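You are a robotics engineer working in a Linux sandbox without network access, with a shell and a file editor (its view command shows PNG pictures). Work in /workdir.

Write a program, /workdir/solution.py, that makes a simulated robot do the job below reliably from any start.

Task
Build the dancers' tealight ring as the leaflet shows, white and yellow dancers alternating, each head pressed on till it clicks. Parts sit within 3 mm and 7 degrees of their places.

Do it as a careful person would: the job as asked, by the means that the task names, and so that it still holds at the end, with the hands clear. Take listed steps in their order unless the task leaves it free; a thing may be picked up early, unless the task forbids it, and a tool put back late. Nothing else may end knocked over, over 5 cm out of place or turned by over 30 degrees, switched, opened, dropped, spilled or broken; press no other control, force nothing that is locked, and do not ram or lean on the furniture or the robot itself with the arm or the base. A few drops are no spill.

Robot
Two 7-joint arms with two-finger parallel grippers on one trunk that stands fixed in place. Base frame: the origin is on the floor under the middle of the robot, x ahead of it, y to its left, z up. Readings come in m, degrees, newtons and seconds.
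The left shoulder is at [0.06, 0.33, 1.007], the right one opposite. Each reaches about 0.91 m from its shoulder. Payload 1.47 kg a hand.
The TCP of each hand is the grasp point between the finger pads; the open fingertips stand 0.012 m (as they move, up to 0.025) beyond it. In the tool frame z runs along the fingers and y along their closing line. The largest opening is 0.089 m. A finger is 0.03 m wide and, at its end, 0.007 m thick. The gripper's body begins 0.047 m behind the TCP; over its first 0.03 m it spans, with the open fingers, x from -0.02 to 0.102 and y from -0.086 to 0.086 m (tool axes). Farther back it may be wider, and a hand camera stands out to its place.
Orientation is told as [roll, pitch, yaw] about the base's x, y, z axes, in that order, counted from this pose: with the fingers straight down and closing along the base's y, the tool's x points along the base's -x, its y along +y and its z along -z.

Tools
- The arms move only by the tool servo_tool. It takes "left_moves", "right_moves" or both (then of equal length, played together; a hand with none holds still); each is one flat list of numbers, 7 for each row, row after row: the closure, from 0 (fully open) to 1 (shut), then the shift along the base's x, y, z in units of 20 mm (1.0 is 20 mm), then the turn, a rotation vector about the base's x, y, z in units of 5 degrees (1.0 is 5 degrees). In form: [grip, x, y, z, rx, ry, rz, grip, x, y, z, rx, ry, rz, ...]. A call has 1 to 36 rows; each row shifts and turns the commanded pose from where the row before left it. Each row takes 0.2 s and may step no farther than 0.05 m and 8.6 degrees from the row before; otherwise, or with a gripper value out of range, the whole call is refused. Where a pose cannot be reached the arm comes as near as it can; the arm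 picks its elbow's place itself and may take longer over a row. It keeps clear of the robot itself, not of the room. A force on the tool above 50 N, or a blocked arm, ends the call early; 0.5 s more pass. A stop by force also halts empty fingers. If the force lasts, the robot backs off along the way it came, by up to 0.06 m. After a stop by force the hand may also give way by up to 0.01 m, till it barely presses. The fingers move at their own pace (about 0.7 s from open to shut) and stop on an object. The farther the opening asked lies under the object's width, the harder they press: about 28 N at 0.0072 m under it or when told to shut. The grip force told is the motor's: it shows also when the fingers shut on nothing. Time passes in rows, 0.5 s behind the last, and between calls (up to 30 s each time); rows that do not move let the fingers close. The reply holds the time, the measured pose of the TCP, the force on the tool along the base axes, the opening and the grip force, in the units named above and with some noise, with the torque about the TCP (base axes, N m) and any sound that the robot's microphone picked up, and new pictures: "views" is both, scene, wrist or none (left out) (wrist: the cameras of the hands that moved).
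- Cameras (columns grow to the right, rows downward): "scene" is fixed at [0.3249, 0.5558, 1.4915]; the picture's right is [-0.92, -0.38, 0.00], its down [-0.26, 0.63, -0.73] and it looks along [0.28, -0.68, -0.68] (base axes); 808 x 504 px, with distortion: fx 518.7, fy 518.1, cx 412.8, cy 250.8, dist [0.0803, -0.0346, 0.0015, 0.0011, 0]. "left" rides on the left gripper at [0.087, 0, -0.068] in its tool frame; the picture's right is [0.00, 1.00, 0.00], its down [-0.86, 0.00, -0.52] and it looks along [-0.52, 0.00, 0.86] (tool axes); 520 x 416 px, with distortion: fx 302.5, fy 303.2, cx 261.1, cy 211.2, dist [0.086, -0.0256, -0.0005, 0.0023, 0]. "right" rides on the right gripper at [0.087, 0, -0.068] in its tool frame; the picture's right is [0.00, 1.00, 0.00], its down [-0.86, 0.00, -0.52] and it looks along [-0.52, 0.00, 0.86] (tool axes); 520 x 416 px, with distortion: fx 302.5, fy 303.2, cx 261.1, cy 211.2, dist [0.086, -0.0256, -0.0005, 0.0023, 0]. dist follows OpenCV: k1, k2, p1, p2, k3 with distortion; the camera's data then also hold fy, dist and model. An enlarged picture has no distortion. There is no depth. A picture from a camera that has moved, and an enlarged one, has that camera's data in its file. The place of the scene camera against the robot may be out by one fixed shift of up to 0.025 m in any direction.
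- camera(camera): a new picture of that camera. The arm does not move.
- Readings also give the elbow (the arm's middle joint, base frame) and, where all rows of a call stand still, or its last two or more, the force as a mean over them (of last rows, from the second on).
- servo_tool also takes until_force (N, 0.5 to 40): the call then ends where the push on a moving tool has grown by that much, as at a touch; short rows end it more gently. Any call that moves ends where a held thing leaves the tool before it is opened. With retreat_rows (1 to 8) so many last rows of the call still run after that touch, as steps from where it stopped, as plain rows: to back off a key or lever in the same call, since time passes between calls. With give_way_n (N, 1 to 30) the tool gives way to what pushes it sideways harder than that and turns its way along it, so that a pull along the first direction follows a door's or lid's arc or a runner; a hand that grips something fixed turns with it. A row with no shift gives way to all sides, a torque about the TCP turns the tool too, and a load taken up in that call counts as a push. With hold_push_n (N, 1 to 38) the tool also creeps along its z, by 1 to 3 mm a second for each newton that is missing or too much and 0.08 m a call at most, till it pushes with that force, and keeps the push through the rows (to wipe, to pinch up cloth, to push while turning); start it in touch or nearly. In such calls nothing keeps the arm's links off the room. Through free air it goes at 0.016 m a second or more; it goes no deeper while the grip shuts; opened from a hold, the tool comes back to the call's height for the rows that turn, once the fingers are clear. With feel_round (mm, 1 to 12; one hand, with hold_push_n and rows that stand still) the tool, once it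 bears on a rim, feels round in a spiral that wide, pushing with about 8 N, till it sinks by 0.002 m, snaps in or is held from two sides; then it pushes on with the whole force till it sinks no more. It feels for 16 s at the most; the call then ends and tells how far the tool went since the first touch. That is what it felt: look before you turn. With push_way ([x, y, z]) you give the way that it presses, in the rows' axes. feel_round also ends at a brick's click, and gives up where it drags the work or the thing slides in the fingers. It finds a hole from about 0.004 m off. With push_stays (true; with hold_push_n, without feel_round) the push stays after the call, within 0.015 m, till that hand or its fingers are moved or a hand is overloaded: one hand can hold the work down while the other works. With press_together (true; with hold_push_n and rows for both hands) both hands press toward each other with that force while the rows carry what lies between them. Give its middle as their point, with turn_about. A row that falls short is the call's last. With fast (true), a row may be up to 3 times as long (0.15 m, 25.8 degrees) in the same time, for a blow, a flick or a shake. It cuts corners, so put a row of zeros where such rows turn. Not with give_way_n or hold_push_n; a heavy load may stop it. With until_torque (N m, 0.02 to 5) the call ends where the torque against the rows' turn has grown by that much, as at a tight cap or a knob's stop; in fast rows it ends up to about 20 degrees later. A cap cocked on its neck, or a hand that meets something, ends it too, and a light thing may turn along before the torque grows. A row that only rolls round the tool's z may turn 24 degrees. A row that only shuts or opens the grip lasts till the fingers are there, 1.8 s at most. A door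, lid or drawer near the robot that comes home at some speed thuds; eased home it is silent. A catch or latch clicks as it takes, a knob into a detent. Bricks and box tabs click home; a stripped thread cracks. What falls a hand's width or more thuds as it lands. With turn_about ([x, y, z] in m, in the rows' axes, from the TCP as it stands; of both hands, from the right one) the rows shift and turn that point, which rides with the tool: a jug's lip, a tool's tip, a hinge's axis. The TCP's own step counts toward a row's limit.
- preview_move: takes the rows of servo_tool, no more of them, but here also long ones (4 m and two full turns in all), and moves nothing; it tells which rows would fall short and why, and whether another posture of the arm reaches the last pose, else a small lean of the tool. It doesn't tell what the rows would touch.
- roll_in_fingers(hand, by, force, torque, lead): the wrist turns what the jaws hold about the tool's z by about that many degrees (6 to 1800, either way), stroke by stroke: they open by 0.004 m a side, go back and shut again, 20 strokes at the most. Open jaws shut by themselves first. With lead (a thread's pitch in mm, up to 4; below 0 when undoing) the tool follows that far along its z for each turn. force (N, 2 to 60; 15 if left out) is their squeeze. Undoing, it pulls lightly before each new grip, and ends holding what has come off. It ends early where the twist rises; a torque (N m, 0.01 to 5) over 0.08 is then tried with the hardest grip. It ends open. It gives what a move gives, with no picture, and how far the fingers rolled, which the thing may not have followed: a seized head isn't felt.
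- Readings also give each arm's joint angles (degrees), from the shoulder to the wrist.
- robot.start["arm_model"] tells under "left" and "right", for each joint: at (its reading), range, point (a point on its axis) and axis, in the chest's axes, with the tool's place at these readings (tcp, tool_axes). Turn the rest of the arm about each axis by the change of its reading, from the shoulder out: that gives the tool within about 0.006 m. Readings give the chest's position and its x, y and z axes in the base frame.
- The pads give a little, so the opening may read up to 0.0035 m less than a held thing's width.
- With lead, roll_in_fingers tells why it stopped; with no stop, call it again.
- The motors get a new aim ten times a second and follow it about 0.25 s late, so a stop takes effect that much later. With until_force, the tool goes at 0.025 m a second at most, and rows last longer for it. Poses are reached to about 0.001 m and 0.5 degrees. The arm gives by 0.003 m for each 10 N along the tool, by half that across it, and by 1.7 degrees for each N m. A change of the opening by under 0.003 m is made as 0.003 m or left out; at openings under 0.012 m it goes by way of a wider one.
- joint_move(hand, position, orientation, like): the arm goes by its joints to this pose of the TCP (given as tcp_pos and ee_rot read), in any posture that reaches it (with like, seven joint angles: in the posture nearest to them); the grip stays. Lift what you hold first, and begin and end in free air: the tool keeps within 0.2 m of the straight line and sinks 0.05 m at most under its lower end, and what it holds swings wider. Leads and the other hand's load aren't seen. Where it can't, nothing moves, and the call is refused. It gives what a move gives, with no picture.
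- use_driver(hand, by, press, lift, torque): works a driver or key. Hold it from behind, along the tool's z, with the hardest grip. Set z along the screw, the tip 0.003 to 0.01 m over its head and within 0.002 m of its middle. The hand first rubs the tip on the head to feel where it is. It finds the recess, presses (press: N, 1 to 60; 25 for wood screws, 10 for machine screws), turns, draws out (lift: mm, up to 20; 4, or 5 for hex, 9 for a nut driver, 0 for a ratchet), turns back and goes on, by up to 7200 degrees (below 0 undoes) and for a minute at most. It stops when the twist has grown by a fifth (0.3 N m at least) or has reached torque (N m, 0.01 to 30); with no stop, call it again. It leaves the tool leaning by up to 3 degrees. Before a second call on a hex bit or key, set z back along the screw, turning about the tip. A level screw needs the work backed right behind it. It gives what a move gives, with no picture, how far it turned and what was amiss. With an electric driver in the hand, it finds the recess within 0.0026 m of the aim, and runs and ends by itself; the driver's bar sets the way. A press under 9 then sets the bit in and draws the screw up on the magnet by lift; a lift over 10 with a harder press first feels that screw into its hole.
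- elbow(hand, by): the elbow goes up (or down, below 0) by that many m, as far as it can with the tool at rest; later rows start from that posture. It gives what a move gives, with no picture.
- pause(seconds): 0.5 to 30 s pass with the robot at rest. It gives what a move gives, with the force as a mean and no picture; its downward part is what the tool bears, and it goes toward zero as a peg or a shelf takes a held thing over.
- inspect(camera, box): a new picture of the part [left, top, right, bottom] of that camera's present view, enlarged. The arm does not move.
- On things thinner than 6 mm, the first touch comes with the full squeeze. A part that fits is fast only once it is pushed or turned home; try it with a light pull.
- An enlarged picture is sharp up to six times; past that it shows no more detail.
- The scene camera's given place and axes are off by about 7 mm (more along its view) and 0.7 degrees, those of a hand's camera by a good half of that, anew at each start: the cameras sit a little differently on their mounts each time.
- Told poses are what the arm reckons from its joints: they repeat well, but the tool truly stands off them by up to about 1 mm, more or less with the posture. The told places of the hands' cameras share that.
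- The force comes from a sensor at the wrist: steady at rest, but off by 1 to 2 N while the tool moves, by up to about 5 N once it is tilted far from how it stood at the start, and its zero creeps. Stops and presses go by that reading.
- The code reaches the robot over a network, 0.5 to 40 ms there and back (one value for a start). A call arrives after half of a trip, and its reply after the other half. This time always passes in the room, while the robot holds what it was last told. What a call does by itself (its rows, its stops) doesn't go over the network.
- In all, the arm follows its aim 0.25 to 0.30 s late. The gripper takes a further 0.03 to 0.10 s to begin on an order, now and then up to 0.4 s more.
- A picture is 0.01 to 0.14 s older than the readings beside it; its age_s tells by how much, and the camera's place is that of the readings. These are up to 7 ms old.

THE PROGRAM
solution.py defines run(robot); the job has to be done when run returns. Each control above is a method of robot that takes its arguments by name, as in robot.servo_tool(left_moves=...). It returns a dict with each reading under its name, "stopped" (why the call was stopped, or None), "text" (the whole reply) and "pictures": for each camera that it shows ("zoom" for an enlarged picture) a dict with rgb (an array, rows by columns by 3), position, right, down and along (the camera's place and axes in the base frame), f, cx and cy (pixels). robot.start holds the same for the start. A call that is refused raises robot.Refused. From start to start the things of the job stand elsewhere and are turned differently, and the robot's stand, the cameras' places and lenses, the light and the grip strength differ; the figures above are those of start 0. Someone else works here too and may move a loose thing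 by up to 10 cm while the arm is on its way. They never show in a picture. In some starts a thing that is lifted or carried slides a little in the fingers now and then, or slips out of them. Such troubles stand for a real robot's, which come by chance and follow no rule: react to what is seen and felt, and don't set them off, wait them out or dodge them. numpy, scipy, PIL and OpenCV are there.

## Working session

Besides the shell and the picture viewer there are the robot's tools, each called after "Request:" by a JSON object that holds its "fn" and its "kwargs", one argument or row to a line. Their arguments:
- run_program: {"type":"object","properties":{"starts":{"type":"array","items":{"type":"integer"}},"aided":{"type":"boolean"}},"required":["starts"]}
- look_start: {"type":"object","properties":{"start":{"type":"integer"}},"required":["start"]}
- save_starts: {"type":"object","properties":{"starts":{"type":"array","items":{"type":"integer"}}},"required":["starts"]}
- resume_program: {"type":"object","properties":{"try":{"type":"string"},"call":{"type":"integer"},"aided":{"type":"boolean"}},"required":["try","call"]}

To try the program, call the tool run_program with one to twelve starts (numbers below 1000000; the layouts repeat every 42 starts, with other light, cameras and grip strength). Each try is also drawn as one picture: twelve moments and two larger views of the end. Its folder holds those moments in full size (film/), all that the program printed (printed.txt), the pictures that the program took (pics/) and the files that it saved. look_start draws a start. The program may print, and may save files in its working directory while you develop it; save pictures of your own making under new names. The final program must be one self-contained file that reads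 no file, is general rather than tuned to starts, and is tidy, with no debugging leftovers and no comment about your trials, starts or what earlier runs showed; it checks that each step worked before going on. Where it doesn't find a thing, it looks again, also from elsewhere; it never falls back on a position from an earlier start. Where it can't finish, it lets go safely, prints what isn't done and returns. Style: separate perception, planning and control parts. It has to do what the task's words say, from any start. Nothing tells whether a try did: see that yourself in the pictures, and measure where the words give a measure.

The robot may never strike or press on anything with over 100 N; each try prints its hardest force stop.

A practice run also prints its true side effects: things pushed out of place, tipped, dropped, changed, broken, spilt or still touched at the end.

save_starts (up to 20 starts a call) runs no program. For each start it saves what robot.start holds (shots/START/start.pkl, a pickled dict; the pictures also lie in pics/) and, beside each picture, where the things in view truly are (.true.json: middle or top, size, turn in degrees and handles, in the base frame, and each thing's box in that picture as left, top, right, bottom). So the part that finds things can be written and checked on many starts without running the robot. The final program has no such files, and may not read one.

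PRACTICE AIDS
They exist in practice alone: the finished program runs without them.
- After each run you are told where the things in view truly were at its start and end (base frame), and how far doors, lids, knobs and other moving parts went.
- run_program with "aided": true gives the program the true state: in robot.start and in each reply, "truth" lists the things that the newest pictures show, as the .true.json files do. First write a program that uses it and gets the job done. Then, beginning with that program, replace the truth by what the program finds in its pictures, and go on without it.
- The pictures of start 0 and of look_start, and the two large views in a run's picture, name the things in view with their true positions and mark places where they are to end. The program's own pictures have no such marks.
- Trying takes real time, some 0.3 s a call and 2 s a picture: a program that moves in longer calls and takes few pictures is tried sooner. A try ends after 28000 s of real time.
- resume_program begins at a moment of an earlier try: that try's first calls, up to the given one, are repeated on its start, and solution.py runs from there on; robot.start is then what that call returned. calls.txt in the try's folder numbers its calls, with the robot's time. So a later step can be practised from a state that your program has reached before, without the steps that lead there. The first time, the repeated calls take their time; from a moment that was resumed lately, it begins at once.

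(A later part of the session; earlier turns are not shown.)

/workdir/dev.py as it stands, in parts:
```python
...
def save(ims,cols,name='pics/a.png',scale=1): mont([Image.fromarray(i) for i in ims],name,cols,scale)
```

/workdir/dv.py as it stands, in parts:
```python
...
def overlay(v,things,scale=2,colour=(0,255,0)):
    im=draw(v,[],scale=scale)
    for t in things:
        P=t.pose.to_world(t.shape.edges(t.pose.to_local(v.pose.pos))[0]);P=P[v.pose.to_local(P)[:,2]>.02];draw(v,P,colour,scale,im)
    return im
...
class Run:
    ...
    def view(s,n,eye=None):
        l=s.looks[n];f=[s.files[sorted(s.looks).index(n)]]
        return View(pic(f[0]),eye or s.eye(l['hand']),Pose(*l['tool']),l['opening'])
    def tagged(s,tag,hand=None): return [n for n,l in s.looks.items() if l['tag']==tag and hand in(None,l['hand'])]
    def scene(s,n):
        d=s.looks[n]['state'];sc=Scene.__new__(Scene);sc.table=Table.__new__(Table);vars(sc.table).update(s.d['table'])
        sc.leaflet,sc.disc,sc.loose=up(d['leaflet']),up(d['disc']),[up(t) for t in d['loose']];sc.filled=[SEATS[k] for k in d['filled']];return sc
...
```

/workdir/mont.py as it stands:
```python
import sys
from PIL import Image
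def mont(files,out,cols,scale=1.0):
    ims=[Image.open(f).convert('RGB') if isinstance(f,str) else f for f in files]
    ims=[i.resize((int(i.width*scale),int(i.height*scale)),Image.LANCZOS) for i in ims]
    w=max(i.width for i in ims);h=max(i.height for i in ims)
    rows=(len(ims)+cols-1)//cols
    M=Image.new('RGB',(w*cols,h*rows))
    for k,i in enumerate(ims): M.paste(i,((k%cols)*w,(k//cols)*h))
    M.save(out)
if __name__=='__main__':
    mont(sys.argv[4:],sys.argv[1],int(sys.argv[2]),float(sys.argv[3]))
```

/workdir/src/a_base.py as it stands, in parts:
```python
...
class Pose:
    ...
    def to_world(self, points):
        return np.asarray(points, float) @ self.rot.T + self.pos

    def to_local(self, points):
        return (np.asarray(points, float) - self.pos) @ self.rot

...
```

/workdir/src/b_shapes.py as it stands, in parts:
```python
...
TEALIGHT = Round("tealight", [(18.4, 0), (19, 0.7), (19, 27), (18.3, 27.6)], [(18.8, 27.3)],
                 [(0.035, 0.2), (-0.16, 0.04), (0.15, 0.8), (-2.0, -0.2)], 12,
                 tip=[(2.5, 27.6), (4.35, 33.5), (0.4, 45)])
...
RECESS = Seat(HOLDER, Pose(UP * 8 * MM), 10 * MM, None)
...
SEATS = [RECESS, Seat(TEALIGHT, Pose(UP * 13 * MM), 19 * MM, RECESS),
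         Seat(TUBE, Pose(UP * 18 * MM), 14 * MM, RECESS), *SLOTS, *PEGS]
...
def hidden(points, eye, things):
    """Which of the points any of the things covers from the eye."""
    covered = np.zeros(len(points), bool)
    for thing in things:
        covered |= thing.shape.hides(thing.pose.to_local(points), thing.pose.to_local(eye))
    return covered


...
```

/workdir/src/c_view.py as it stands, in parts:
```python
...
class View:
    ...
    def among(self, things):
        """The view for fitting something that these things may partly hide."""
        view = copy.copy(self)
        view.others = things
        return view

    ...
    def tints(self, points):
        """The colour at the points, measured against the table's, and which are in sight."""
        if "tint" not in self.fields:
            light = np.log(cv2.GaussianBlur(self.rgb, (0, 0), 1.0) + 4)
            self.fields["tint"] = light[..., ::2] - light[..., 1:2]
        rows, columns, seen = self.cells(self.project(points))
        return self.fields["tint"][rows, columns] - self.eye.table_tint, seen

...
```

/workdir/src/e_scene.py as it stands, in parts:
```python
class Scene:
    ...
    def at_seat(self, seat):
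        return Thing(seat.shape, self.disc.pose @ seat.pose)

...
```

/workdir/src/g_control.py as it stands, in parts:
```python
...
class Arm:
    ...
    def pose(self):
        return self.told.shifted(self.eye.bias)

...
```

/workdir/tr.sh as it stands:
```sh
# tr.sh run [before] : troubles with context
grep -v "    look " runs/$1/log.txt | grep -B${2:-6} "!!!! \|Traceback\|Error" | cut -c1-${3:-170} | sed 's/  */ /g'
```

Request:
{"fn": "run_program", "kwargs": {
  "starts": [3,1,0,8,2,6,12,17,4,5,7,9],
  "aided": true
}}

```text
start 3: the program ran to its end; ended at 758 s after 574 calls; force stops 0; side effects: none; picture: runs/016_start3/film.png
truly, at the start (base frame, m): slotted disc middle [0.618, 0.009, 0.749], turned -83.0 degrees; dancer middle [0.509, 0.33, 0.791], turned -93.0 degrees; dancer middle [0.579, 0.327, 0.791], turned -93.0 degrees; dancer middle [0.649, 0.324, 0.791], turned -93.0 degrees; dancer middle [0.644, 0.234, 0.791], turned -93.0 degrees; dancer middle [0.574, 0.237, 0.791], turned -93.0 degrees; dancer middle [0.505, 0.24, 0.791], turned -93.0 degrees; brass holder middle [0.452, -0.231, 0.752], turned -137.0 degrees; battery tealight middle [0.666, -0.384, 0.763], turned 118.0 degrees; clear tube shade middle [0.682, -0.224, 0.785], turned -94.0 degrees; bead head middle [0.849, -0.256, 0.749], turned 121.0 degrees; bead head middle [0.44, -0.344, 0.749], turned 58.0 degrees; bead head middle [0.461, -0.301, 0.749], turned -132.0 degrees; bead head middle [0.457, -0.141, 0.749], turned -32.0 degrees; bead head middle [0.583, -0.218, 0.757], turned -94.0 degrees; bead head middle [0.642, -0.314, 0.757], turned -23.0 degrees
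truly, at the end (base frame, m): slotted disc middle [0.606, 0.02, 0.749], turned -83.0 degrees; dancer middle [0.666, 0.028, 0.791], turned 97.0 degrees; dancer middle [0.63, 0.077, 0.791], turned 157.0 degrees; dancer middle [0.582, -0.035, 0.791], turned 157.0 degrees; dancer middle [0.643, -0.028, 0.791], turned 37.0 degrees; dancer middle [0.569, 0.069, 0.791], turned 37.0 degrees; dancer middle [0.545, 0.013, 0.791], turned -83.0 degrees; brass holder middle [0.606, 0.021, 0.76], turned -114.0 degrees; battery tealight middle [0.606, 0.021, 0.775], turned 165.0 degrees; clear tube shade middle [0.606, 0.021, 0.795], turned -62.0 degrees; bead head middle [0.582, -0.035, 0.834], turned 127.0 degrees; bead head middle [0.666, 0.028, 0.834], turned 34.0 degrees; bead head middle [0.569, 0.069, 0.834], turned -35.0 degrees; bead head middle [0.545, 0.013, 0.834], turned -54.0 degrees; bead head middle [0.63, 0.077, 0.834], turned -10.0 degrees; bead head middle [0.643, -0.028, 0.834], turned 14.0 degrees
Setback: the white dancer slipped out of the fingers.
The ring is built.
filled 15 calls 574 clock 758.2 real 1022

start 1: the program ran to its end; ended at 461 s after 254 calls; force stops 0; side effects: none; picture: runs/016_start1/film.png
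truly, at the start (base frame, m): slotted disc middle [0.492, 0.018, 0.749], turned -73.0 degrees; dancer middle [0.405, 0.316, 0.791], turned -81.0 degrees; dancer middle [0.474, 0.327, 0.791], turned -81.0 degrees; dancer middle [0.543, 0.338, 0.791], turned -81.0 degrees; dancer middle [0.558, 0.249, 0.791], turned -81.0 degrees; dancer middle [0.489, 0.238, 0.791], turned -81.0 degrees; dancer middle [0.42, 0.227, 0.791], turned -81.0 degrees; brass holder middle [0.345, 0.04, 0.752], turned 33.0 degrees; battery tealight middle [0.527, -0.3, 0.77], turned -89.0 degrees; clear tube shade middle [0.572, -0.238, 0.785], turned -89.0 degrees; bead head middle [0.349, -0.193, 0.749], turned -91.0 degrees; bead head middle [0.699, -0.319, 0.749], turned -121.0 degrees; bead head middle [0.658, -0.378, 0.749], turned -146.0 degrees; bead head middle [0.341, -0.267, 0.749], turned 2.0 degrees; bead head middle [0.472, -0.238, 0.757], turned -89.0 degrees; bead head middle [0.506, -0.387, 0.749], turned -143.0 degrees
truly, at the end (base frame, m): slotted disc middle [0.492, 0.018, 0.749], turned -73.0 degrees; dancer middle [0.405, 0.316, 0.791], turned -81.0 degrees; dancer middle [0.474, 0.327, 0.791], turned -81.0 degrees; dancer middle [0.543, 0.338, 0.791], turned -81.0 degrees; dancer middle [0.558, 0.249, 0.791], turned -81.0 degrees; dancer middle [0.489, 0.238, 0.791], turned -81.0 degrees; dancer middle [0.42, 0.227, 0.791], turned -81.0 degrees; brass holder middle [0.493, 0.018, 0.76], turned 26.0 degrees; battery tealight middle [0.493, 0.019, 0.775], turned -90.0 degrees; clear tube shade middle [0.572, -0.238, 0.785], turned -89.0 degrees; bead head middle [0.349, -0.193, 0.749], turned -91.0 degrees; bead head middle [0.341, -0.267, 0.749], turned 2.0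 degrees; bead head middle [0.472, -0.238, 0.757], turned -89.0 degrees; bead head middle [0.506, -0.387, 0.749], turned -143.0 degrees; board of lamp parts middle [0.502, -0.238, 0.744], turned -89.0 degrees
Setback: the holder slipped out of the fingers.
Setback: the tealight does not sit in its place.
Setback: no loose tealight is in sight.
Setback: no loose tealight is in sight.
Setback: no loose tealight is in sight.
filled 1 calls 254 clock 460.9 real 643

start 0: the program ran to its end; ended at 475 s after 260 calls; force stops 0; side effects: none; picture: runs/016_start0/film.png
truly, at the start (base frame, m): slotted disc middle [0.687, -0.029, 0.749], turned -83.0 degrees; dancer middle [0.555, 0.28, 0.791], turned -86.0 degrees; dancer middle [0.624, 0.285, 0.791], turned -86.0 degrees; dancer middle [0.694, 0.29, 0.791], turned -86.0 degrees; dancer middle [0.7, 0.2, 0.791], turned -86.0 degrees; dancer middle [0.631, 0.195, 0.791], turned -86.0 degrees; dancer middle [0.561, 0.19, 0.791], turned -86.0 degrees; brass holder middle [0.582, -0.452, 0.752], turned 9.0 degrees; battery tealight middle [0.844, -0.287, 0.763], turned -162.0 degrees; clear tube shade middle [0.672, -0.438, 0.777], turned 91.0 degrees; bead head middle [0.502, -0.212, 0.749], turned 164.0 degrees; bead head middle [0.555, -0.097, 0.749], turned 107.0 degrees; bead head middle [0.509, -0.144, 0.749], turned 168.0 degrees; bead head middle [0.857, -0.383, 0.749], turned -52.0 degrees; bead head middle [0.633, -0.272, 0.757], turned -87.0 degrees; bead head middle [0.498, -0.29, 0.749], turned 33.0 degrees
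truly, at the end (base frame, m): slotted disc middle [0.601, 0.014, 0.749], turned -84.0 degrees; dancer middle [0.555, 0.28, 0.791], turned -86.0 degrees; dancer middle [0.624, 0.285, 0.791], turned -86.0 degrees; dancer middle [0.694, 0.29, 0.791], turned -86.0 degrees; dancer middle [0.7, 0.2, 0.791], turned -86.0 degrees; dancer middle [0.631, 0.195, 0.791], turned -86.0 degrees; dancer middle [0.561, 0.19, 0.791], turned -86.0 degrees; brass holder middle [0.602, 0.014, 0.76], turned 58.0 degrees; battery tealight middle [0.603, 0.014, 0.775], turned -126.0 degrees; clear tube shade middle [0.672, -0.438, 0.777], turned 91.0 degrees; bead head middle [0.502, -0.212, 0.749], turned 164.0 degrees; bead head middle [0.555, -0.097, 0.749], turned 107.0 degrees; bead head middle [0.509, -0.144, 0.749], turned 168.0 degrees; bead head middle [0.857, -0.383, 0.749], turned -52.0 degrees; bead head middle [0.633, -0.272, 0.757], turned -87.0 degrees; bead head middle [0.498, -0.29, 0.749], turned 33.0 degrees
Setback: the tealight does not sit in its place.
Setback: no loose tealight is in sight.
Setback: no loose tealight is in sight.
Setback: no loose tealight is in sight.
Setback: no loose tealight is in sight.
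filled 1 calls 260 clock 474.7 real 647

start 8: the program ran to its end; ended at 999 s after 691 calls; force stops 0; side effects: none; picture: runs/016_start8/film.png
truly, at the start (base frame, m): slotted disc middle [0.537, 0.111, 0.749], turned -101.0 degrees; dancer middle [0.455, 0.434, 0.791], turned -86.0 degrees; dancer middle [0.525, 0.439, 0.791], turned -86.0 degrees; dancer middle [0.595, 0.444, 0.791], turned -86.0 degrees; dancer middle [0.602, 0.355, 0.791], turned -86.0 degrees; dancer middle [0.532, 0.349, 0.791], turned -86.0 degrees; dancer middle [0.462, 0.344, 0.791], turned -86.0 degrees; brass holder middle [0.385, 0.068, 0.752], turned -78.0 degrees; battery tealight middle [0.396, -0.03, 0.763], turned 28.0 degrees; clear tube shade middle [0.632, -0.126, 0.785], turned -91.0 degrees; bead head middle [0.401, 0.189, 0.749], turned 121.0 degrees; bead head middle [0.483, -0.248, 0.749], turned 11.0 degrees; bead head middle [0.37, -0.099, 0.749], turned -147.0 degrees; bead head middle [0.736, -0.197, 0.749], turned 135.0 degrees; bead head middle [0.532, -0.124, 0.757], turned -91.0 degrees; bead head middle [0.41, -0.21, 0.749], turned -64.0 degrees
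truly, at the end (base frame, m): slotted disc middle [0.537, 0.111, 0.749], turned -101.0 degrees; dancer middle [0.577, 0.157, 0.791], turned 139.0 degrees; dancer middle [0.497, 0.065, 0.791], turned 139.0 degrees; dancer middle [0.478, 0.122, 0.791], turned 79.0 degrees; dancer middle [0.597, 0.1, 0.791], turned -99.0 degrees; dancer middle [0.558, 0.053, 0.791], turned 19.0 degrees; dancer middle [0.517, 0.168, 0.791], turned 19.0 degrees; brass holder middle [0.538, 0.111, 0.76], turned -60.0 degrees; battery tealight middle [0.538, 0.111, 0.775], turned 50.0 degrees; clear tube shade middle [0.538, 0.112, 0.795], turned -57.0 degrees; bead head middle [0.577, 0.157, 0.834], turned -131.0 degrees; bead head middle [0.598, 0.1, 0.835], turned -129.0 degrees; bead head middle [0.558, 0.053, 0.834], turned -171.0 degrees; bead head middle [0.497, 0.065, 0.834], turned -131.0 degrees; bead head middle [0.517, 0.168, 0.834], turned -43.0 degrees; bead head middle [0.478, 0.122, 0.834], turned -79.0 degrees
Setback: the head does not go in.
Setback: the head does not go in.
Setback: the head does not go in.
Setback: no loose head is in sight.
Setback: the head does not sit in its place.
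filled 14 calls 691 clock 999.2 real 1223

start 2: the program ran to its end; ended at 244 s after 163 calls; force stops 0; side effects: none; picture: runs/016_start2/film.png
truly, at the start (base frame, m): slotted disc middle [0.542, 0.091, 0.749], turned -97.0 degrees; dancer middle [0.466, 0.387, 0.791], turned -97.0 degrees; dancer middle [0.536, 0.378, 0.791], turned -97.0 degrees; dancer middle [0.605, 0.369, 0.791], turned -97.0 degrees; dancer middle [0.594, 0.28, 0.791], turned -97.0 degrees; dancer middle [0.524, 0.289, 0.791], turned -97.0 degrees; dancer middle [0.455, 0.298, 0.791], turned -97.0 degrees; brass holder middle [0.485, -0.328, 0.752], turned -151.0 degrees; battery tealight middle [0.404, 0.012, 0.763], turned -62.0 degrees; clear tube shade middle [0.632, -0.371, 0.777], turned 91.0 degrees; bead head middle [0.384, -0.129, 0.749], turned -63.0 degrees; bead head middle [0.378, -0.252, 0.749], turned 12.0 degrees; bead head middle [0.722, -0.177, 0.749], turned 46.0 degrees; bead head middle [0.56, -0.263, 0.757], turned 23.0 degrees; bead head middle [0.52, -0.18, 0.757], turned -90.0 degrees; bead head middle [0.427, -0.116, 0.749], turned -91.0 degrees
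truly, at the end (base frame, m): slotted disc middle [0.542, 0.091, 0.749], turned -97.0 degrees; dancer middle [0.466, 0.387, 0.791], turned -97.0 degrees; dancer middle [0.536, 0.378, 0.791], turned -97.0 degrees; dancer middle [0.605, 0.369, 0.791], turned -97.0 degrees; dancer middle [0.594, 0.28, 0.791], turned -97.0 degrees; dancer middle [0.524, 0.289, 0.791], turned -97.0 degrees; dancer middle [0.455, 0.298, 0.791], turned -97.0 degrees; brass holder middle [0.485, -0.328, 0.752], turned -151.0 degrees; battery tealight middle [0.404, 0.012, 0.763], turned -62.0 degrees; clear tube shade middle [0.632, -0.371, 0.777], turned 91.0 degrees; bead head middle [0.384, -0.129, 0.749], turned -63.0 degrees; bead head middle [0.378, -0.252, 0.749], turned 12.0 degrees; bead head middle [0.722, -0.177, 0.749], turned 46.0 degrees; bead head middle [0.56, -0.263, 0.757], turned 23.0 degrees; bead head middle [0.52, -0.18, 0.757], turned -90.0 degrees; bead head middle [0.427, -0.116, 0.749], turned -91.0 degrees
Setback: the pictures of the disc do not agree.
Setback: the pictures of the disc do not agree.
Setback: the pictures of the disc do not agree.
Setback: the pictures of the disc do not agree.
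Setback: the pictures of the disc do not agree.
filled 0 calls 163 clock 244.1 real 325

start 6: the program ran to its end; ended at 629 s after 499 calls; force stops 0; side effects: none; picture: runs/016_start6/film.png
truly, at the start (base frame, m): slotted disc middle [0.521, -0.044, 0.749], turned -85.0 degrees; dancer middle [0.407, 0.279, 0.791], turned -88.0 degrees; dancer middle [0.477, 0.281, 0.791], turned -88.0 degrees; dancer middle [0.547, 0.284, 0.791], turned -88.0 degrees; dancer middle [0.55, 0.194, 0.791], turned -88.0 degrees; dancer middle [0.48, 0.191, 0.791], turned -88.0 degrees; dancer middle [0.41, 0.189, 0.791], turned -88.0 degrees; brass holder middle [0.524, -0.202, 0.76], turned -78.0 degrees; battery tealight middle [0.45, -0.395, 0.767], turned -28.0 degrees; clear tube shade middle [0.58, -0.253, 0.785], turned -78.0 degrees; bead head middle [0.405, -0.239, 0.757], turned 62.0 degrees; bead head middle [0.359, -0.15, 0.749], turned 76.0 degrees; bead head middle [0.356, -0.346, 0.749], turned 68.0 degrees; bead head middle [0.345, -0.021, 0.749], turned 105.0 degrees; bead head middle [0.482, -0.274, 0.757], turned -78.0 degrees; bead head middle [0.631, -0.388, 0.749], turned 3.0 degrees
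truly, at the end (base frame, m): slotted disc middle [0.521, -0.044, 0.749], turned -85.0 degrees; dancer middle [0.582, -0.039, 0.791], turned -85.0 degrees; dancer middle [0.461, -0.05, 0.791], turned -85.0 degrees; dancer middle [0.496, -0.1, 0.791], turned -25.0 degrees; dancer middle [0.557, -0.094, 0.791], turned 35.0 degrees; dancer middle [0.486, 0.005, 0.791], turned 35.0 degrees; dancer middle [0.547, 0.011, 0.791], turned -25.0 degrees; brass holder middle [0.521, -0.044, 0.76], turned -29.0 degrees; battery tealight middle [0.522, -0.044, 0.775], turned 81.0 degrees; clear tube shade middle [0.522, -0.044, 0.795], turned -50.0 degrees; bead head middle [0.557, -0.094, 0.834], turned 68.0 degrees; bead head middle [0.461, -0.05, 0.834], turned 62.0 degrees; bead head middle [0.582, -0.039, 0.834], turned 104.0 degrees; bead head middle [0.496, -0.1, 0.834], turned 49.0 degrees; bead head middle [0.547, 0.011, 0.834], turned -13.0 degrees; bead head middle [0.486, 0.005, 0.834], turned -22.0 degrees
The ring is built.
filled 15 calls 499 clock 629.0 real 844

start 12: the program ran to its end; ended at 636 s after 508 calls; force stops 0; side effects: none; picture: runs/016_start12/film.png
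truly, at the start (base frame, m): slotted disc middle [0.537, 0.082, 0.749], turned -117.0 degrees; dancer middle [0.478, 0.36, 0.791], turned -77.0 degrees; dancer middle [0.546, 0.376, 0.791], turned -77.0 degrees; dancer middle [0.614, 0.392, 0.791], turned -77.0 degrees; dancer middle [0.635, 0.305, 0.791], turned -77.0 degrees; dancer middle [0.567, 0.289, 0.791], turned -77.0 degrees; dancer middle [0.498, 0.273, 0.791], turned -77.0 degrees; brass holder middle [0.755, -0.2, 0.752], turned -157.0 degrees; battery tealight middle [0.398, -0.169, 0.763], turned 90.0 degrees; clear tube shade middle [0.655, -0.285, 0.782], turned 59.0 degrees; bead head middle [0.398, -0.042, 0.749], turned 161.0 degrees; bead head middle [0.532, -0.383, 0.749], turned 110.0 degrees; bead head middle [0.402, -0.243, 0.749], turned -17.0 degrees; bead head middle [0.682, -0.102, 0.749], turned 107.0 degrees; bead head middle [0.52, -0.18, 0.757], turned -90.0 degrees; bead head middle [0.402, 0.015, 0.749], turned 9.0 degrees
truly, at the end (base frame, m): slotted disc middle [0.537, 0.082, 0.749], turned -117.0 degrees; dancer middle [0.589, 0.115, 0.791], turned -57.0 degrees; dancer middle [0.486, 0.049, 0.791], turned -57.0 degrees; dancer middle [0.54, 0.021, 0.791], turned 3.0 degrees; dancer middle [0.592, 0.054, 0.791], turned 63.0 degrees; dancer middle [0.483, 0.109, 0.791], turned -117.0 degrees; dancer middle [0.534, 0.143, 0.791], turned 3.0 degrees; brass holder middle [0.537, 0.082, 0.76], turned -124.0 degrees; battery tealight middle [0.537, 0.081, 0.775], turned 116.0 degrees; clear tube shade middle [0.537, 0.082, 0.795], turned 170.0 degrees; bead head middle [0.589, 0.115, 0.834], turned -151.0 degrees; bead head middle [0.54, 0.021, 0.834], turned 129.0 degrees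; bead head middle [0.534, 0.143, 0.834], turned 44.0 degrees; bead head middle [0.486, 0.049, 0.834], turned -54.0 degrees; bead head middle [0.592, 0.054, 0.834], turned -42.0 degrees; bead head middle [0.483, 0.109, 0.834], turned 116.0 degrees
The ring is built.
filled 15 calls 508 clock 635.6 real 870

start 17: the program ran to its end; ended at 654 s after 333 calls; force stops 0; side effects: none; picture: runs/016_start17/film.png
truly, at the start (base frame, m): slotted disc middle [0.575, -0.007, 0.749], turned -82.0 degrees; dancer middle [0.46, 0.269, 0.791], turned -89.0 degrees; dancer middle [0.53, 0.271, 0.791], turned -89.0 degrees; dancer middle [0.6, 0.272, 0.791], turned -89.0 degrees; dancer middle [0.601, 0.182, 0.791], turned -89.0 degrees; dancer middle [0.531, 0.181, 0.791], turned -89.0 degrees; dancer middle [0.461, 0.179, 0.791], turned -89.0 degrees; brass holder middle [0.41, 0.08, 0.752], turned -26.0 degrees; battery tealight middle [0.407, -0.433, 0.763], turned 134.0 degrees; clear tube shade middle [0.62, -0.28, 0.785], turned -90.0 degrees; bead head middle [0.678, -0.195, 0.749], turned -13.0 degrees; bead head middle [0.586, -0.483, 0.749], turned 39.0 degrees; bead head middle [0.431, -0.209, 0.749], turned 49.0 degrees; bead head middle [0.392, 0.015, 0.749], turned -3.0 degrees; bead head middle [0.52, -0.28, 0.757], turned -90.0 degrees; bead head middle [0.683, -0.382, 0.749], turned 57.0 degrees
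truly, at the end (base frame, m): slotted disc middle [0.575, -0.007, 0.749], turned -82.0 degrees; dancer middle [0.636, 0.002, 0.791], turned -83.0 degrees; dancer middle [0.53, 0.271, 0.791], turned -89.0 degrees; dancer middle [0.6, 0.272, 0.791], turned -89.0 degrees; dancer middle [0.601, 0.182, 0.791], turned -89.0 degrees; dancer middle [0.538, 0.041, 0.791], turned 37.0 degrees; dancer middle [0.461, 0.179, 0.791], turned -89.0 degrees; brass holder middle [0.575, -0.006, 0.76], turned -62.0 degrees; battery tealight middle [0.576, -0.006, 0.775], turned -171.0 degrees; clear tube shade middle [0.576, -0.007, 0.795], turned -53.0 degrees; bead head middle [0.678, -0.195, 0.749], turned -13.0 degrees; bead head middle [0.586, -0.483, 0.749], turned 39.0 degrees; bead head middle [0.431, -0.209, 0.749], turned 49.0 degrees; bead head middle [0.392, 0.015, 0.749], turned -3.0 degrees; bead head middle [0.52, -0.28, 0.757], turned -90.0 degrees; bead head middle [0.683, -0.382, 0.749], turned 57.0 degrees
Setback: no loose white dancer is in sight.
Setback: the white dancer cannot be seen from near.
Setback: the white dancer cannot be seen from near.
Setback: the white dancer cannot be seen from near.
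Setback: the white dancer cannot be seen from near.
filled 5 calls 333 clock 654.3 real 982

start 4: the program ran to its end; ended at 706 s after 371 calls; force stops 0; side effects: none; picture: runs/016_start4/film.png
truly, at the start (base frame, m): slotted disc middle [0.594, 0.033, 0.749], turned -84.0 degrees; dancer middle [0.516, 0.342, 0.791], turned -99.0 degrees; dancer middle [0.586, 0.331, 0.791], turned -99.0 degrees; dancer middle [0.655, 0.32, 0.791], turned -99.0 degrees; dancer middle [0.64, 0.231, 0.791], turned -99.0 degrees; dancer middle [0.571, 0.242, 0.791], turned -99.0 degrees; dancer middle [0.502, 0.253, 0.791], turned -99.0 degrees; brass holder middle [0.792, -0.245, 0.752], turned 90.0 degrees; battery tealight middle [0.457, -0.402, 0.763], turned 89.0 degrees; clear tube shade middle [0.761, -0.342, 0.777], turned -52.0 degrees; bead head middle [0.458, -0.062, 0.749], turned -83.0 degrees; bead head middle [0.659, -0.423, 0.749], turned 33.0 degrees; bead head middle [0.461, -0.244, 0.749], turned -155.0 degrees; bead head middle [0.44, 0.054, 0.749], turned -165.0 degrees; bead head middle [0.572, -0.241, 0.757], turned -89.0 degrees; bead head middle [0.68, -0.368, 0.749], turned -63.0 degrees
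truly, at the end (base frame, m): slotted disc middle [0.595, 0.033, 0.749], turned -84.0 degrees; dancer middle [0.655, 0.039, 0.791], turned 96.0 degrees; dancer middle [0.585, 0.331, 0.791], turned -99.0 degrees; dancer middle [0.654, 0.32, 0.791], turned -99.0 degrees; dancer middle [0.64, 0.231, 0.791], turned -99.0 degrees; dancer middle [0.559, 0.083, 0.791], turned 36.0 degrees; dancer middle [0.502, 0.254, 0.791], turned -99.0 degrees; brass holder middle [0.595, 0.033, 0.76], turned 72.0 degrees; battery tealight middle [0.596, 0.033, 0.775], turned 134.0 degrees; clear tube shade middle [0.596, 0.034, 0.795], turned -12.0 degrees; bead head middle [0.458, -0.062, 0.749], turned -83.0 degrees; bead head middle [0.461, -0.244, 0.749], turned -155.0 degrees; bead head middle [0.44, 0.054, 0.749], turned -165.0 degrees; bead head middle [0.572, -0.241, 0.757], turned -89.0 degrees; board of dancers middle [0.578, 0.287, 0.749], turned -99.0 degrees; board of lamp parts middle [0.602, -0.24, 0.744], turned -89.0 degrees
Setback: no loose white dancer is in sight.
Setback: the white dancer cannot be seen from near.
Setback: no loose white dancer is in sight.
Setback: no loose white dancer is in sight.
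Setback: no loose white dancer is in sight.
filled 5 calls 371 clock 705.9 real 1037

start 5: the program ran to its end; ended at 415 s after 242 calls; force stops 0; side effects: none; picture: runs/016_start5/film.png
truly, at the start (base frame, m): slotted disc middle [0.489, 0.049, 0.749], turned -102.0 degrees; dancer middle [0.439, 0.342, 0.791], turned -103.0 degrees; dancer middle [0.507, 0.327, 0.791], turned -103.0 degrees; dancer middle [0.575, 0.312, 0.791], turned -103.0 degrees; dancer middle [0.555, 0.224, 0.791], turned -103.0 degrees; dancer middle [0.487, 0.239, 0.791], turned -103.0 degrees; dancer middle [0.419, 0.255, 0.791], turned -103.0 degrees; brass holder middle [0.352, -0.164, 0.752], turned 40.0 degrees; battery tealight middle [0.342, -0.307, 0.763], turned -59.0 degrees; clear tube shade middle [0.427, -0.399, 0.777], turned -67.0 degrees; bead head middle [0.353, 0.038, 0.749], turned 41.0 degrees; bead head middle [0.362, -0.225, 0.749], turned 168.0 degrees; bead head middle [0.63, -0.139, 0.749], turned 4.0 degrees; bead head middle [0.701, -0.212, 0.749], turned 85.0 degrees; bead head middle [0.47, -0.23, 0.757], turned -90.0 degrees; bead head middle [0.593, -0.416, 0.749], turned 153.0 degrees
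truly, at the end (base frame, m): slotted disc middle [0.489, 0.049, 0.749], turned -102.0 degrees; dancer middle [0.439, 0.342, 0.791], turned -103.0 degrees; dancer middle [0.507, 0.327, 0.791], turned -103.0 degrees; dancer middle [0.575, 0.312, 0.791], turned -103.0 degrees; dancer middle [0.555, 0.224, 0.791], turned -103.0 degrees; dancer middle [0.487, 0.239, 0.791], turned -103.0 degrees; dancer middle [0.419, 0.255, 0.791], turned -103.0 degrees; brass holder middle [0.489, 0.049, 0.76], turned 59.0 degrees; battery tealight middle [0.489, 0.049, 0.775], turned -11.0 degrees; clear tube shade middle [0.427, -0.399, 0.777], turned -67.0 degrees; bead head middle [0.353, 0.038, 0.749], turned 41.0 degrees; bead head middle [0.362, -0.225, 0.749], turned 168.0 degrees; bead head middle [0.47, -0.23, 0.757], turned -90.0 degrees; bead head middle [0.593, -0.416, 0.749], turned 153.0 degrees; board of dancers middle [0.497, 0.283, 0.749], turned -103.0 degrees; board of lamp parts middle [0.5, -0.23, 0.744], turned -90.0 degrees
Setback: the tealight does not sit in its place.
Setback: no loose tealight is in sight.
Setback: no loose tealight is in sight.
Setback: no loose tealight is in sight.
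Setback: no loose tealight is in sight.
filled 1 calls 242 clock 414.5 real 619

start 7: the program ran to its end; ended at 427 s after 235 calls; force stops 0; side effects: none; picture: runs/016_start7/film.png
truly, at the start (base frame, m): slotted disc middle [0.553, 0.14, 0.749], turned -97.0 degrees; dancer middle [0.473, 0.421, 0.791], turned -85.0 degrees; dancer middle [0.543, 0.428, 0.791], turned -85.0 degrees; dancer middle [0.613, 0.434, 0.791], turned -85.0 degrees; dancer middle [0.621, 0.345, 0.791], turned -85.0 degrees; dancer middle [0.552, 0.338, 0.791], turned -85.0 degrees; dancer middle [0.482, 0.331, 0.791], turned -85.0 degrees; brass holder middle [0.749, -0.158, 0.752], turned 77.0 degrees; battery tealight middle [0.399, -0.159, 0.763], turned 84.0 degrees; clear tube shade middle [0.425, -0.323, 0.777], turned 110.0 degrees; bead head middle [0.394, -0.084, 0.749], turned 172.0 degrees; bead head middle [0.408, 0.177, 0.749], turned 54.0 degrees; bead head middle [0.686, -0.308, 0.749], turned 76.0 degrees; bead head middle [0.577, -0.327, 0.749], turned 68.0 degrees; bead head middle [0.52, -0.13, 0.757], turned -90.0 degrees; bead head middle [0.609, -0.215, 0.757], turned 5.0 degrees
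truly, at the end (base frame, m): slotted disc middle [0.553, 0.14, 0.749], turned -97.0 degrees; dancer middle [0.473, 0.421, 0.791], turned -85.0 degrees; dancer middle [0.543, 0.428, 0.791], turned -85.0 degrees; dancer middle [0.613, 0.434, 0.791], turned -85.0 degrees; dancer middle [0.621, 0.345, 0.791], turned -85.0 degrees; dancer middle [0.552, 0.338, 0.791], turned -85.0 degrees; dancer middle [0.482, 0.331, 0.791], turned -85.0 degrees; brass holder middle [0.553, 0.14, 0.76], turned 103.0 degrees; battery tealight middle [0.554, 0.14, 0.775], turned 91.0 degrees; clear tube shade middle [0.425, -0.323, 0.777], turned 110.0 degrees; bead head middle [0.394, -0.084, 0.749], turned 172.0 degrees; bead head middle [0.408, 0.177, 0.749], turned 54.0 degrees; bead head middle [0.686, -0.308, 0.749], turned 76.0 degrees; bead head middle [0.577, -0.327, 0.749], turned 68.0 degrees; bead head middle [0.52, -0.13, 0.757], turned -90.0 degrees; bead head middle [0.609, -0.215, 0.757], turned 5.0 degrees
Setback: the tealight does not sit in its place.
Setback: no loose tealight is in sight.
Setback: no loose tealight is in sight.
Setback: no loose tealight is in sight.
Setback: no loose tealight is in sight.
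filled 1 calls 235 clock 426.6 real 606

start 9: the program ran to its end; ended at 638 s after 340 calls; force stops 0; side effects: none; picture: runs/016_start9/film.png
truly, at the start (base frame, m): slotted disc middle [0.685, 0.076, 0.749], turned -71.0 degrees; dancer middle [0.565, 0.409, 0.791], turned -102.0 degrees; dancer middle [0.634, 0.394, 0.791], turned -102.0 degrees; dancer middle [0.702, 0.38, 0.791], turned -102.0 degrees; dancer middle [0.683, 0.292, 0.791], turned -102.0 degrees; dancer middle [0.615, 0.306, 0.791], turned -102.0 degrees; dancer middle [0.546, 0.321, 0.791], turned -102.0 degrees; brass holder middle [0.487, -0.219, 0.752], turned 133.0 degrees; battery tealight middle [0.571, -0.328, 0.763], turned 55.0 degrees; clear tube shade middle [0.685, -0.34, 0.777], turned -94.0 degrees; bead head middle [0.712, -0.263, 0.757], turned -174.0 degrees; bead head middle [0.483, -0.032, 0.749], turned 110.0 degrees; bead head middle [0.494, -0.131, 0.749], turned 22.0 degrees; bead head middle [0.822, -0.219, 0.749], turned -33.0 degrees; bead head middle [0.62, -0.18, 0.757], turned -90.0 degrees; bead head middle [0.496, 0.06, 0.749], turned 65.0 degrees
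truly, at the end (base frame, m): slotted disc middle [0.602, 0.021, 0.749], turned -72.0 degrees; dancer middle [0.565, 0.409, 0.791], turned -102.0 degrees; dancer middle [0.634, 0.394, 0.791], turned -102.0 degrees; dancer middle [0.556, 0.061, 0.791], turned 49.0 degrees; dancer middle [0.683, 0.292, 0.791], turned -102.0 degrees; dancer middle [0.66, 0.04, 0.791], turned 109.0 degrees; dancer middle [0.546, 0.321, 0.791], turned -102.0 degrees; brass holder middle [0.602, 0.021, 0.76], turned 152.0 degrees; battery tealight middle [0.601, 0.022, 0.775], turned 93.0 degrees; clear tube shade middle [0.602, 0.021, 0.795], turned -66.0 degrees; bead head middle [0.712, -0.263, 0.757], turned -174.0 degrees; bead head middle [0.483, -0.032, 0.749], turned 110.0 degrees; bead head middle [0.494, -0.131, 0.749], turned 22.0 degrees; bead head middle [0.822, -0.219, 0.749], turned -33.0 degrees; bead head middle [0.62, -0.18, 0.757], turned -90.0 degrees; bead head middle [0.496, 0.06, 0.749], turned 65.0 degrees
Setback: no loose white dancer is in sight.
Setback: no loose white dancer is in sight.
Setback: no loose white dancer is in sight.
Setback: no loose white dancer is in sight.
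Setback: no loose white dancer is in sight.
filled 5 calls 340 clock 638.3 real 945
```

```bash
cd /workdir && for s in 1 0 5 7 3 6 12 17 4 9 8; do echo == $s; grep -B3 "holds " runs/016_start$s/log.txt | grep "tealight" | head -2 | cut -c1-190; done; echo; grep -v "    \. \|look " runs/016_start2/log.txt | head -8 | cut -c1-250
```

```text
== 1
[139  217.9] seen_at_seat tealight [0.4936 0.0184 0.7755] lean 0.1 yaw 16.7 sc 0.00 | err [ 0.6 -0.6  0.5] tilt 0 yaw -90.0 (0.0s)
[139  217.9] seen_at_seat tealight [0.4938 0.0184 0.7759] lean 0.4 yaw 16.8 sc 0.45 | err [ 0.8 -0.6  0.9] tilt 0 yaw -90.0 (0.0s)
== 0
[113  156.8] seen_at_seat tealight [0.6033 0.014  0.7755] lean 0.1 yaw 6.1 sc 0.00 | err [0.3 0.  0.5] tilt 0 yaw -126.0 (0.0s)
[113  156.8] seen_at_seat tealight [0.6036 0.0141 0.7772] lean 1.6 yaw 6.1 sc 0.00 | err [0.6 0.1 2.2] tilt 0 yaw -126.0 (0.0s)
== 5
[ 98  139.8] seen_at_seat tealight [0.4895 0.0491 0.7755] lean 0.1 yaw 47.8 sc 0.00 | err [0.5 0.1 0.5] tilt 0 yaw -11.0 (0.0s)
[ 98  139.8] seen_at_seat tealight [0.4897 0.0493 0.776 ] lean 0.7 yaw 48.0 sc 0.00 | err [0.7 0.3 1. ] tilt 0 yaw -11.0 (0.0s)
== 7
[ 98  140.9] seen_at_seat tealight [0.5532 0.1394 0.7755] lean 0.1 yaw 53.4 sc 0.00 | err [-0.8 -0.6  0.5] tilt 0 yaw 91.0 (0.0s)
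[ 98  140.9] seen_at_seat tealight [0.5534 0.1395 0.7759] lean 0.6 yaw 53.4 sc 0.46 | err [-0.6 -0.5  0.9] tilt 0 yaw 91.0 (0.0s)
== 3
[112  154.8] seen_at_seat tealight [0.6068 0.0213 0.7755] lean 0.2 yaw 7.6 sc 0.45 | err [0.8 0.3 0.5] tilt 0 yaw 165.0 (0.0s)
[112  154.8] seen_at_seat tealight [0.6069 0.0214 0.7758] lean 0.7 yaw 7.6 sc 0.45 | err [0.9 0.4 0.8] tilt 0 yaw 165.0 (0.0s)
== 6
[ 98  141.0] seen_at_seat tealight [ 0.5212 -0.0438  0.7755] lean 0.1 yaw 5.4 sc 0.45 | err [-0.8  0.2  0.5] tilt 0 yaw 82.0 (0.0s)
[ 98  141.0] seen_at_seat tealight [ 0.5212 -0.0438  0.7757] lean 0.5 yaw 5.6 sc 0.45 | err [-0.8  0.2  0.7] tilt 0 yaw 82.0 (0.0s)
== 12
[123  173.2] seen_at_seat tealight [0.5372 0.0819 0.7755] lean 0.1 yaw 33.3 sc 0.45 | err [ 0.2 -0.1  0.5] tilt 0 yaw 116.0 (0.0s)
[123  173.2] seen_at_seat tealight [0.5373 0.082  0.776 ] lean 0.6 yaw 33.0 sc 0.45 | err [0.3 0.  1. ] tilt 0 yaw 116.0 (0.0s)
== 17
[ 98  141.1] seen_at_seat tealight [ 0.5746 -0.0062  0.7755] lean 0.2 yaw 7.6 sc 0.45 | err [-1.4 -0.2  0.5] tilt 0 yaw -171.0 (0.0s)
[ 98  141.1] seen_at_seat tealight [ 0.5749 -0.006   0.7762] lean 0.7 yaw 7.8 sc 0.45 | err [-1.1 -0.   1.2] tilt 0 yaw -171.0 (0.0s)
== 4
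[122  171.6] seen_at_seat tealight [0.5949 0.0338 0.7755] lean 0.2 yaw 7.3 sc 0.46 | err [-0.1  0.8  0.5] tilt 0 yaw 134.0 (0.0s)
[122  171.6] seen_at_seat tealight [0.595  0.0338 0.7759] lean 0.8 yaw 7.1 sc 0.45 | err [-0.   0.8  0.9] tilt 0 yaw 134.0 (0.0s)
== 9
[114  159.7] seen_at_seat tealight [0.6009 0.0213 0.7755] lean 0.1 yaw 18.7 sc 0.45 | err [-0.1  0.3  0.5] tilt 0 yaw 92.0 (0.0s)
[114  159.7] seen_at_seat tealight [0.6012 0.0215 0.7764] lean 0.5 yaw 18.7 sc 0.45 | err [0.2 0.5 1.4] tilt 0 yaw 92.0 (0.0s)
== 8
[ 99  147.7] seen_at_seat tealight [0.5373 0.1122 0.7755] lean 0.1 yaw 49.8 sc 0.45 | err [-0.7  1.2  0.5] tilt 0 yaw 50.0 (0.0s)
[ 99  147.7] seen_at_seat tealight [0.5376 0.112  0.7762] lean 0.5 yaw 49.8 sc 0.45 | err [-0.4  1.   1.2] tilt 0 yaw 50.0 (0.0s)

[ 16   22.3] find_disc disc [0.554  0.0941 0.749 ] lean 0.0 yaw 53.2 sc 0.57 | err [12.   3.1  0. ] tilt 0 yaw -97.0 ; leaflet [0.7691 0.1087 0.8699] lean 0.0 yaw -12.0 sc 0.84 (2.2s)
[ 28   41.3] calibrate TROUBLE the pictures of the disc do not agree
[ 28   41.3] !!!! TROUBLE the pictures of the disc do not agree @ get_to_know/calibrate
[ 43   61.2] find_disc disc [0.5543 0.0942 0.749 ] lean 0.0 yaw 53.1 sc 0.58 | err [12.3  3.2  0. ] tilt 0 yaw -97.0 ; leaflet [0.7693 0.1091 0.8699] lean 0.0 yaw -11.8 sc 0.84 (2.4s)
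[ 55   81.3] calibrate TROUBLE the pictures of the disc do not agree
[ 55   81.3] !!!! TROUBLE the pictures of the disc do not agree @ get_to_know/calibrate
[ 70   99.4] find_disc disc [0.5542 0.0946 0.749 ] lean 0.0 yaw 53.3 sc 0.59 | err [12.2  3.6  0. ] tilt 0 yaw -97.0 ; leaflet [0.7691 0.109  0.8699] lean 0.0 yaw -11.8 sc 0.84 (3.4s)
[ 82  121.8] calibrate TROUBLE the pictures of the disc do not agree
```

```bash
cd /workdir && cat > t9.py <<'EOF'
from dv import *
ims=[]
for s,n in ((1,139),(0,113),(5,98),(3,112)):
    R=Run(f'016_start{s}');v=R.view(n);sc=R.scene(n);seat=SEATS[1]
    t=sc.at_seat(seat)
    im=overlay(v,[t],scale=1)
    im=np.asarray(im).copy(); im[v.free==0]=im[v.free==0]//2+np.array([0,0,100],np.uint8)
    ims.append(im)
    vv=v.among([sc.disc,sc.at_seat(RECESS)])
    for k,spots in enumerate(TEALIGHT.spots(t.pose.to_local(v.pose.pos))):
        P=t.pose.to_world(spots);ti,seen=v.tints(P);print(s,k,np.round(ti,2).tolist(),seen,hidden(P,v.pose.pos,vv.others))
from PIL import Image
Image.fromarray(np.vstack([np.hstack(ims[:2]),np.hstack(ims[2:])])).save('pics/a.png')
EOF
python t9.py; sed -n 1,40p dev.py
```

```text
1 0 [[0.08, -0.05], [0.08, -0.04], [0.09, -0.05], [0.1, -0.06], [0.29, -0.5], [0.1, -0.07], [0.1, -0.06], [0.09, -0.05]] [ True  True  True  True  True  True  True  True] [ True  True  True  True False  True  True  True]
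1 1 [[0.41, -1.04], [0.4, -1.08], [0.38, -1.04], [0.41, -1.02]] [ True  True  True  True] [False False False False]
0 0 [[0.07, -0.01], [0.07, -0.01], [0.08, -0.02], [0.07, -0.02], [0.08, -0.03], [0.08, -0.04], [0.09, -0.04], [0.08, -0.04]] [ True  True  True  True  True  True  True  True] [ True  True  True  True  True  True  True  True]
0 1 [[0.35, -1.03], [0.34, -0.99], [0.33, -0.98], [0.28, -0.62]] [ True  True  True  True] [False False False False]
5 0 [[0.11, -0.06], [0.09, -0.05], [0.09, -0.07], [0.09, -0.08], [0.39, -1.11], [0.12, -0.12], [0.09, -0.07], [0.1, -0.07]] [ True  True  True  True  True  True  True  True] [ True  True  True  True False  True  True  True]
5 1 [[0.4, -1.08], [0.39, -1.14], [0.4, -1.07], [0.4, -1.05]] [ True  True  True  True] [False False False False]
3 0 [[0.09, -0.05], [0.09, -0.05], [0.09, -0.05], [0.1, -0.06], [0.1, -0.06], [0.4, -0.75], [0.1, -0.09], [0.09, -0.06]] [ True  True  True  True  True  True  True  True] [ True  True  True  True False False  True  True]
3 1 [[0.4, -0.98], [0.39, -1.07], [0.39, -1.05], [0.41, -0.99]] [ True  True  True  True] [False False False False]
import glob,json,sys,os,pickle
import numpy as np, cv2
from PIL import Image
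from mont import mont
np.set_printoptions(precision=4,suppress=True,linewidth=170)
def pic(f):
    d=json.load(open(f.replace('.png','.json')));d['rgb']=np.array(Image.open(f).convert('RGB'));return d
def truth(n):
    T={}
    for c in('scene','left','right'):
        for t in json.load(open(f'shots/{n}/pics/000_{c}.true.json'))['things']: T[(t['name'],tuple(t['centre']))]=t
    return list(T.values())
def draw(view,pts,colour=(0,255,0),scale=2,im=None):
    if im is None: im=cv2.resize(np.clip(view.rgb,0,255).astype('u1'),None,fx=scale,fy=scale,interpolation=cv2.INTER_CUBIC)
    if len(pts):
        for u,v in view.project(pts):
            if abs(u)<5000 and abs(v)<5000: cv2.circle(im,(int(round((u+.5)*scale-.5)),int(round((v+.5)*scale-.5))),1,colour,-1)
    return im
def save(ims,cols,name='pics/a.png',scale=1): mont([Image.fromarray(i) for i in ims],name,cols,scale)
```

View /workdir/pics/a.png

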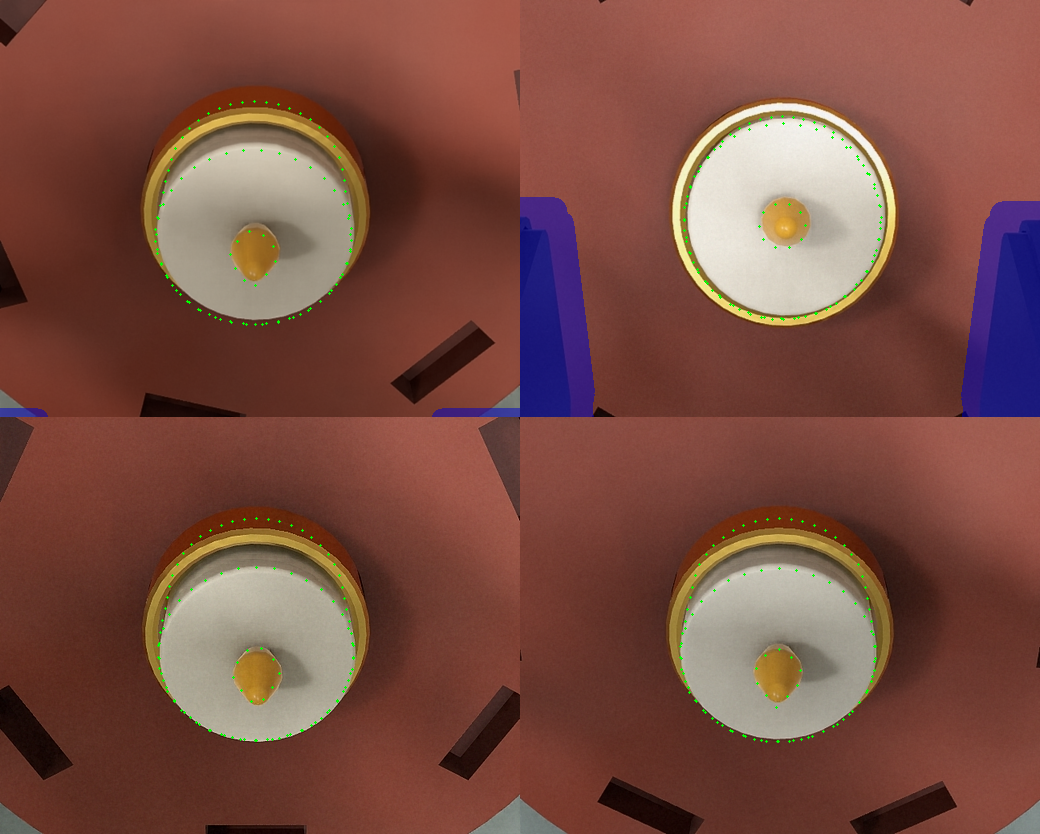

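```bash
cd /workdir && for s in 17 4 9; do echo == $s; grep -A17 -m1 "list_loose" runs/016_start$s/log.txt | grep "dancer" | cut -c1-120; bash tr.sh 016_start$s 3 | head -8; done; cat > t9.py <<'EOF'
from dv import *
ims=[]
for s in (17,4,9):
    R=Run(f'016_start{s}');ns=R.tagged('take_stock')[:3];print(s,ns)
    nxt=min(n for n in R.looks if n>ns[-1])
    for n in ns:
        v=R.view(n);sc=R.scene(nxt)
        ims.append(overlay(v,[t for t in sc.loose if isinstance(t.shape,Dancer)],scale=1))
save(ims,3)
EOF
python t9.py
```

```text
== 17
        white dancer [0.3472 0.2763 0.7925] lean 0.6 yaw 90.0 sc 0.61
        white dancer [0.3458 0.1822 0.7918] lean 1.8 yaw 89.5 sc 0.57
        white dancer [0.4592 0.2697 0.7937] lean 0.4 yaw 90.8 sc 0.55
        yellow dancer [0.4602 0.1801 0.7932] lean 0.6 yaw 90.7 sc 0.52
        white dancer [0.5295 0.1807 0.7933] lean 0.3 yaw 91.3 sc 0.50
        yellow dancer [0.5289 0.2703 0.7932] lean 0.4 yaw 90.7 sc 0.50
        yellow dancer [0.5992 0.1811 0.7927] lean 0.8 yaw 91.4 sc 0.47
[182 244.7] seen_at_seat white dancer [0.5363 0.041 0.7928] lean 1.5 yaw -143.6 sc 0.59 | err [-1.7 0. 1.8] tilt 0 yaw 37.0 (0.0s)
[182 244.7] holds True (0.1s)
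[182 244.7] ==== STEP filled 5 real 330
[182 244.7] !!!! TROUBLE no loose white dancer is in sight @ fill/choose
--
 white dancer [ 0.9506 -0.6178 0.787 ] lean 44.0 yaw -171.2 sc 0.38 (0.0s)
[208 289.6] ==== STEP filled 5 real 512
[208 289.6] two_lookouts TROUBLE the white dancer cannot be seen from near
== 4
        white dancer [0.5156 0.3423 0.7915] lean 0.2 yaw 81.2 sc 0.55
        yellow dancer [0.5018 0.2536 0.7912] lean 0.4 yaw 81.0 sc 0.51
        white dancer [0.3959 0.3493 0.786 ] lean 2.8 yaw 89.5 sc 0.51
        yellow dancer [0.5847 0.3313 0.7908] lean 0.6 yaw 81.3 sc 0.50
        white dancer [0.5704 0.2424 0.7912] lean 0.8 yaw 81.7 sc 0.49
        yellow dancer [0.6396 0.2312 0.7907] lean 0.9 yaw 81.1 sc 0.48
[202 275.9] seen_at_seat white dancer [0.5586 0.0833 0.7916] lean 0.2 yaw -143.9 sc 0.65 | err [-0.4 0.3 0.6] tilt 0 yaw 36.0 (0.0s)
[202 275.9] holds True (0.1s)
[202 275.9] ==== STEP filled 5 real 361
[202 275.9] !!!! TROUBLE no loose white dancer is in sight @ fill/choose
--
[242 370.5] . joint l -> [0.702 0.3689 0.9246] F [ 0.6 -0.4 0.1] w 0.0191 
[243 370.5] studied white dancer [0.6654 0.3226 0.7913] lean 14.1 yaw 99.5 sc 0.18 | err [11.4 2.6 0.3] tilt 0 yaw -99.0 (4.2s)
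[243 370.5] two_lookouts TROUBLE the white dancer cannot be seen from near
== 9
        white dancer [0.6149 0.3061 0.7925] lean 0.8 yaw 78.2 sc 0.55
        yellow dancer [0.5467 0.3202 0.7919] lean 0.5 yaw 78.4 sc 0.55
        yellow dancer [0.6331 0.3942 0.7918] lean 0.5 yaw 78.1 sc 0.54
        yellow dancer [0.6833 0.2921 0.7927] lean 0.5 yaw 78.6 sc 0.52
        white dancer [0.4471 0.1815 0.7918] lean 0.8 yaw 90.6 sc 0.51
[167 229.0] . joint l -> [0.4821 0.1608 0.9324] F [-0.3 0.2 0.4] w 0.0192 
[169 231.4] . joint l -> [0.4807 0.2037 0.9317] F [-0.7 0.1 0.3] w 0.0192 
[170 231.4] studied white dancer [0.4569 0.1856 0.7837] lean 14.0 yaw 90.3 sc 0.07 | err [ -89.1 -135.4 -7.3] tilt 0 yaw -102.0 (1.9s)
[170 231.4] !!!! TROUBLE no loose white dancer is in sight @ fill/choose
--
[196 301.7] . joint l -> [0.4203 0.1459 0.9231] F [-0.1 -0.3 0.3] w 0.0192 
[198 303.6] . joint l -> [0.4834 0.1531 0.9222] F [-0.4 -0.5 0.1] w 0.0192 
[199 303.6] studied white dancer [0.4371 0.1712 0.7439] lean 90.5 yaw -10.0 sc 0.08 | err [-108.9 -149.8 -47.1] tilt 0 yaw -102.0 (3.2s)
17 [43, 45, 47]
4 [43, 45, 47]
9 [44, 46, 48]
```

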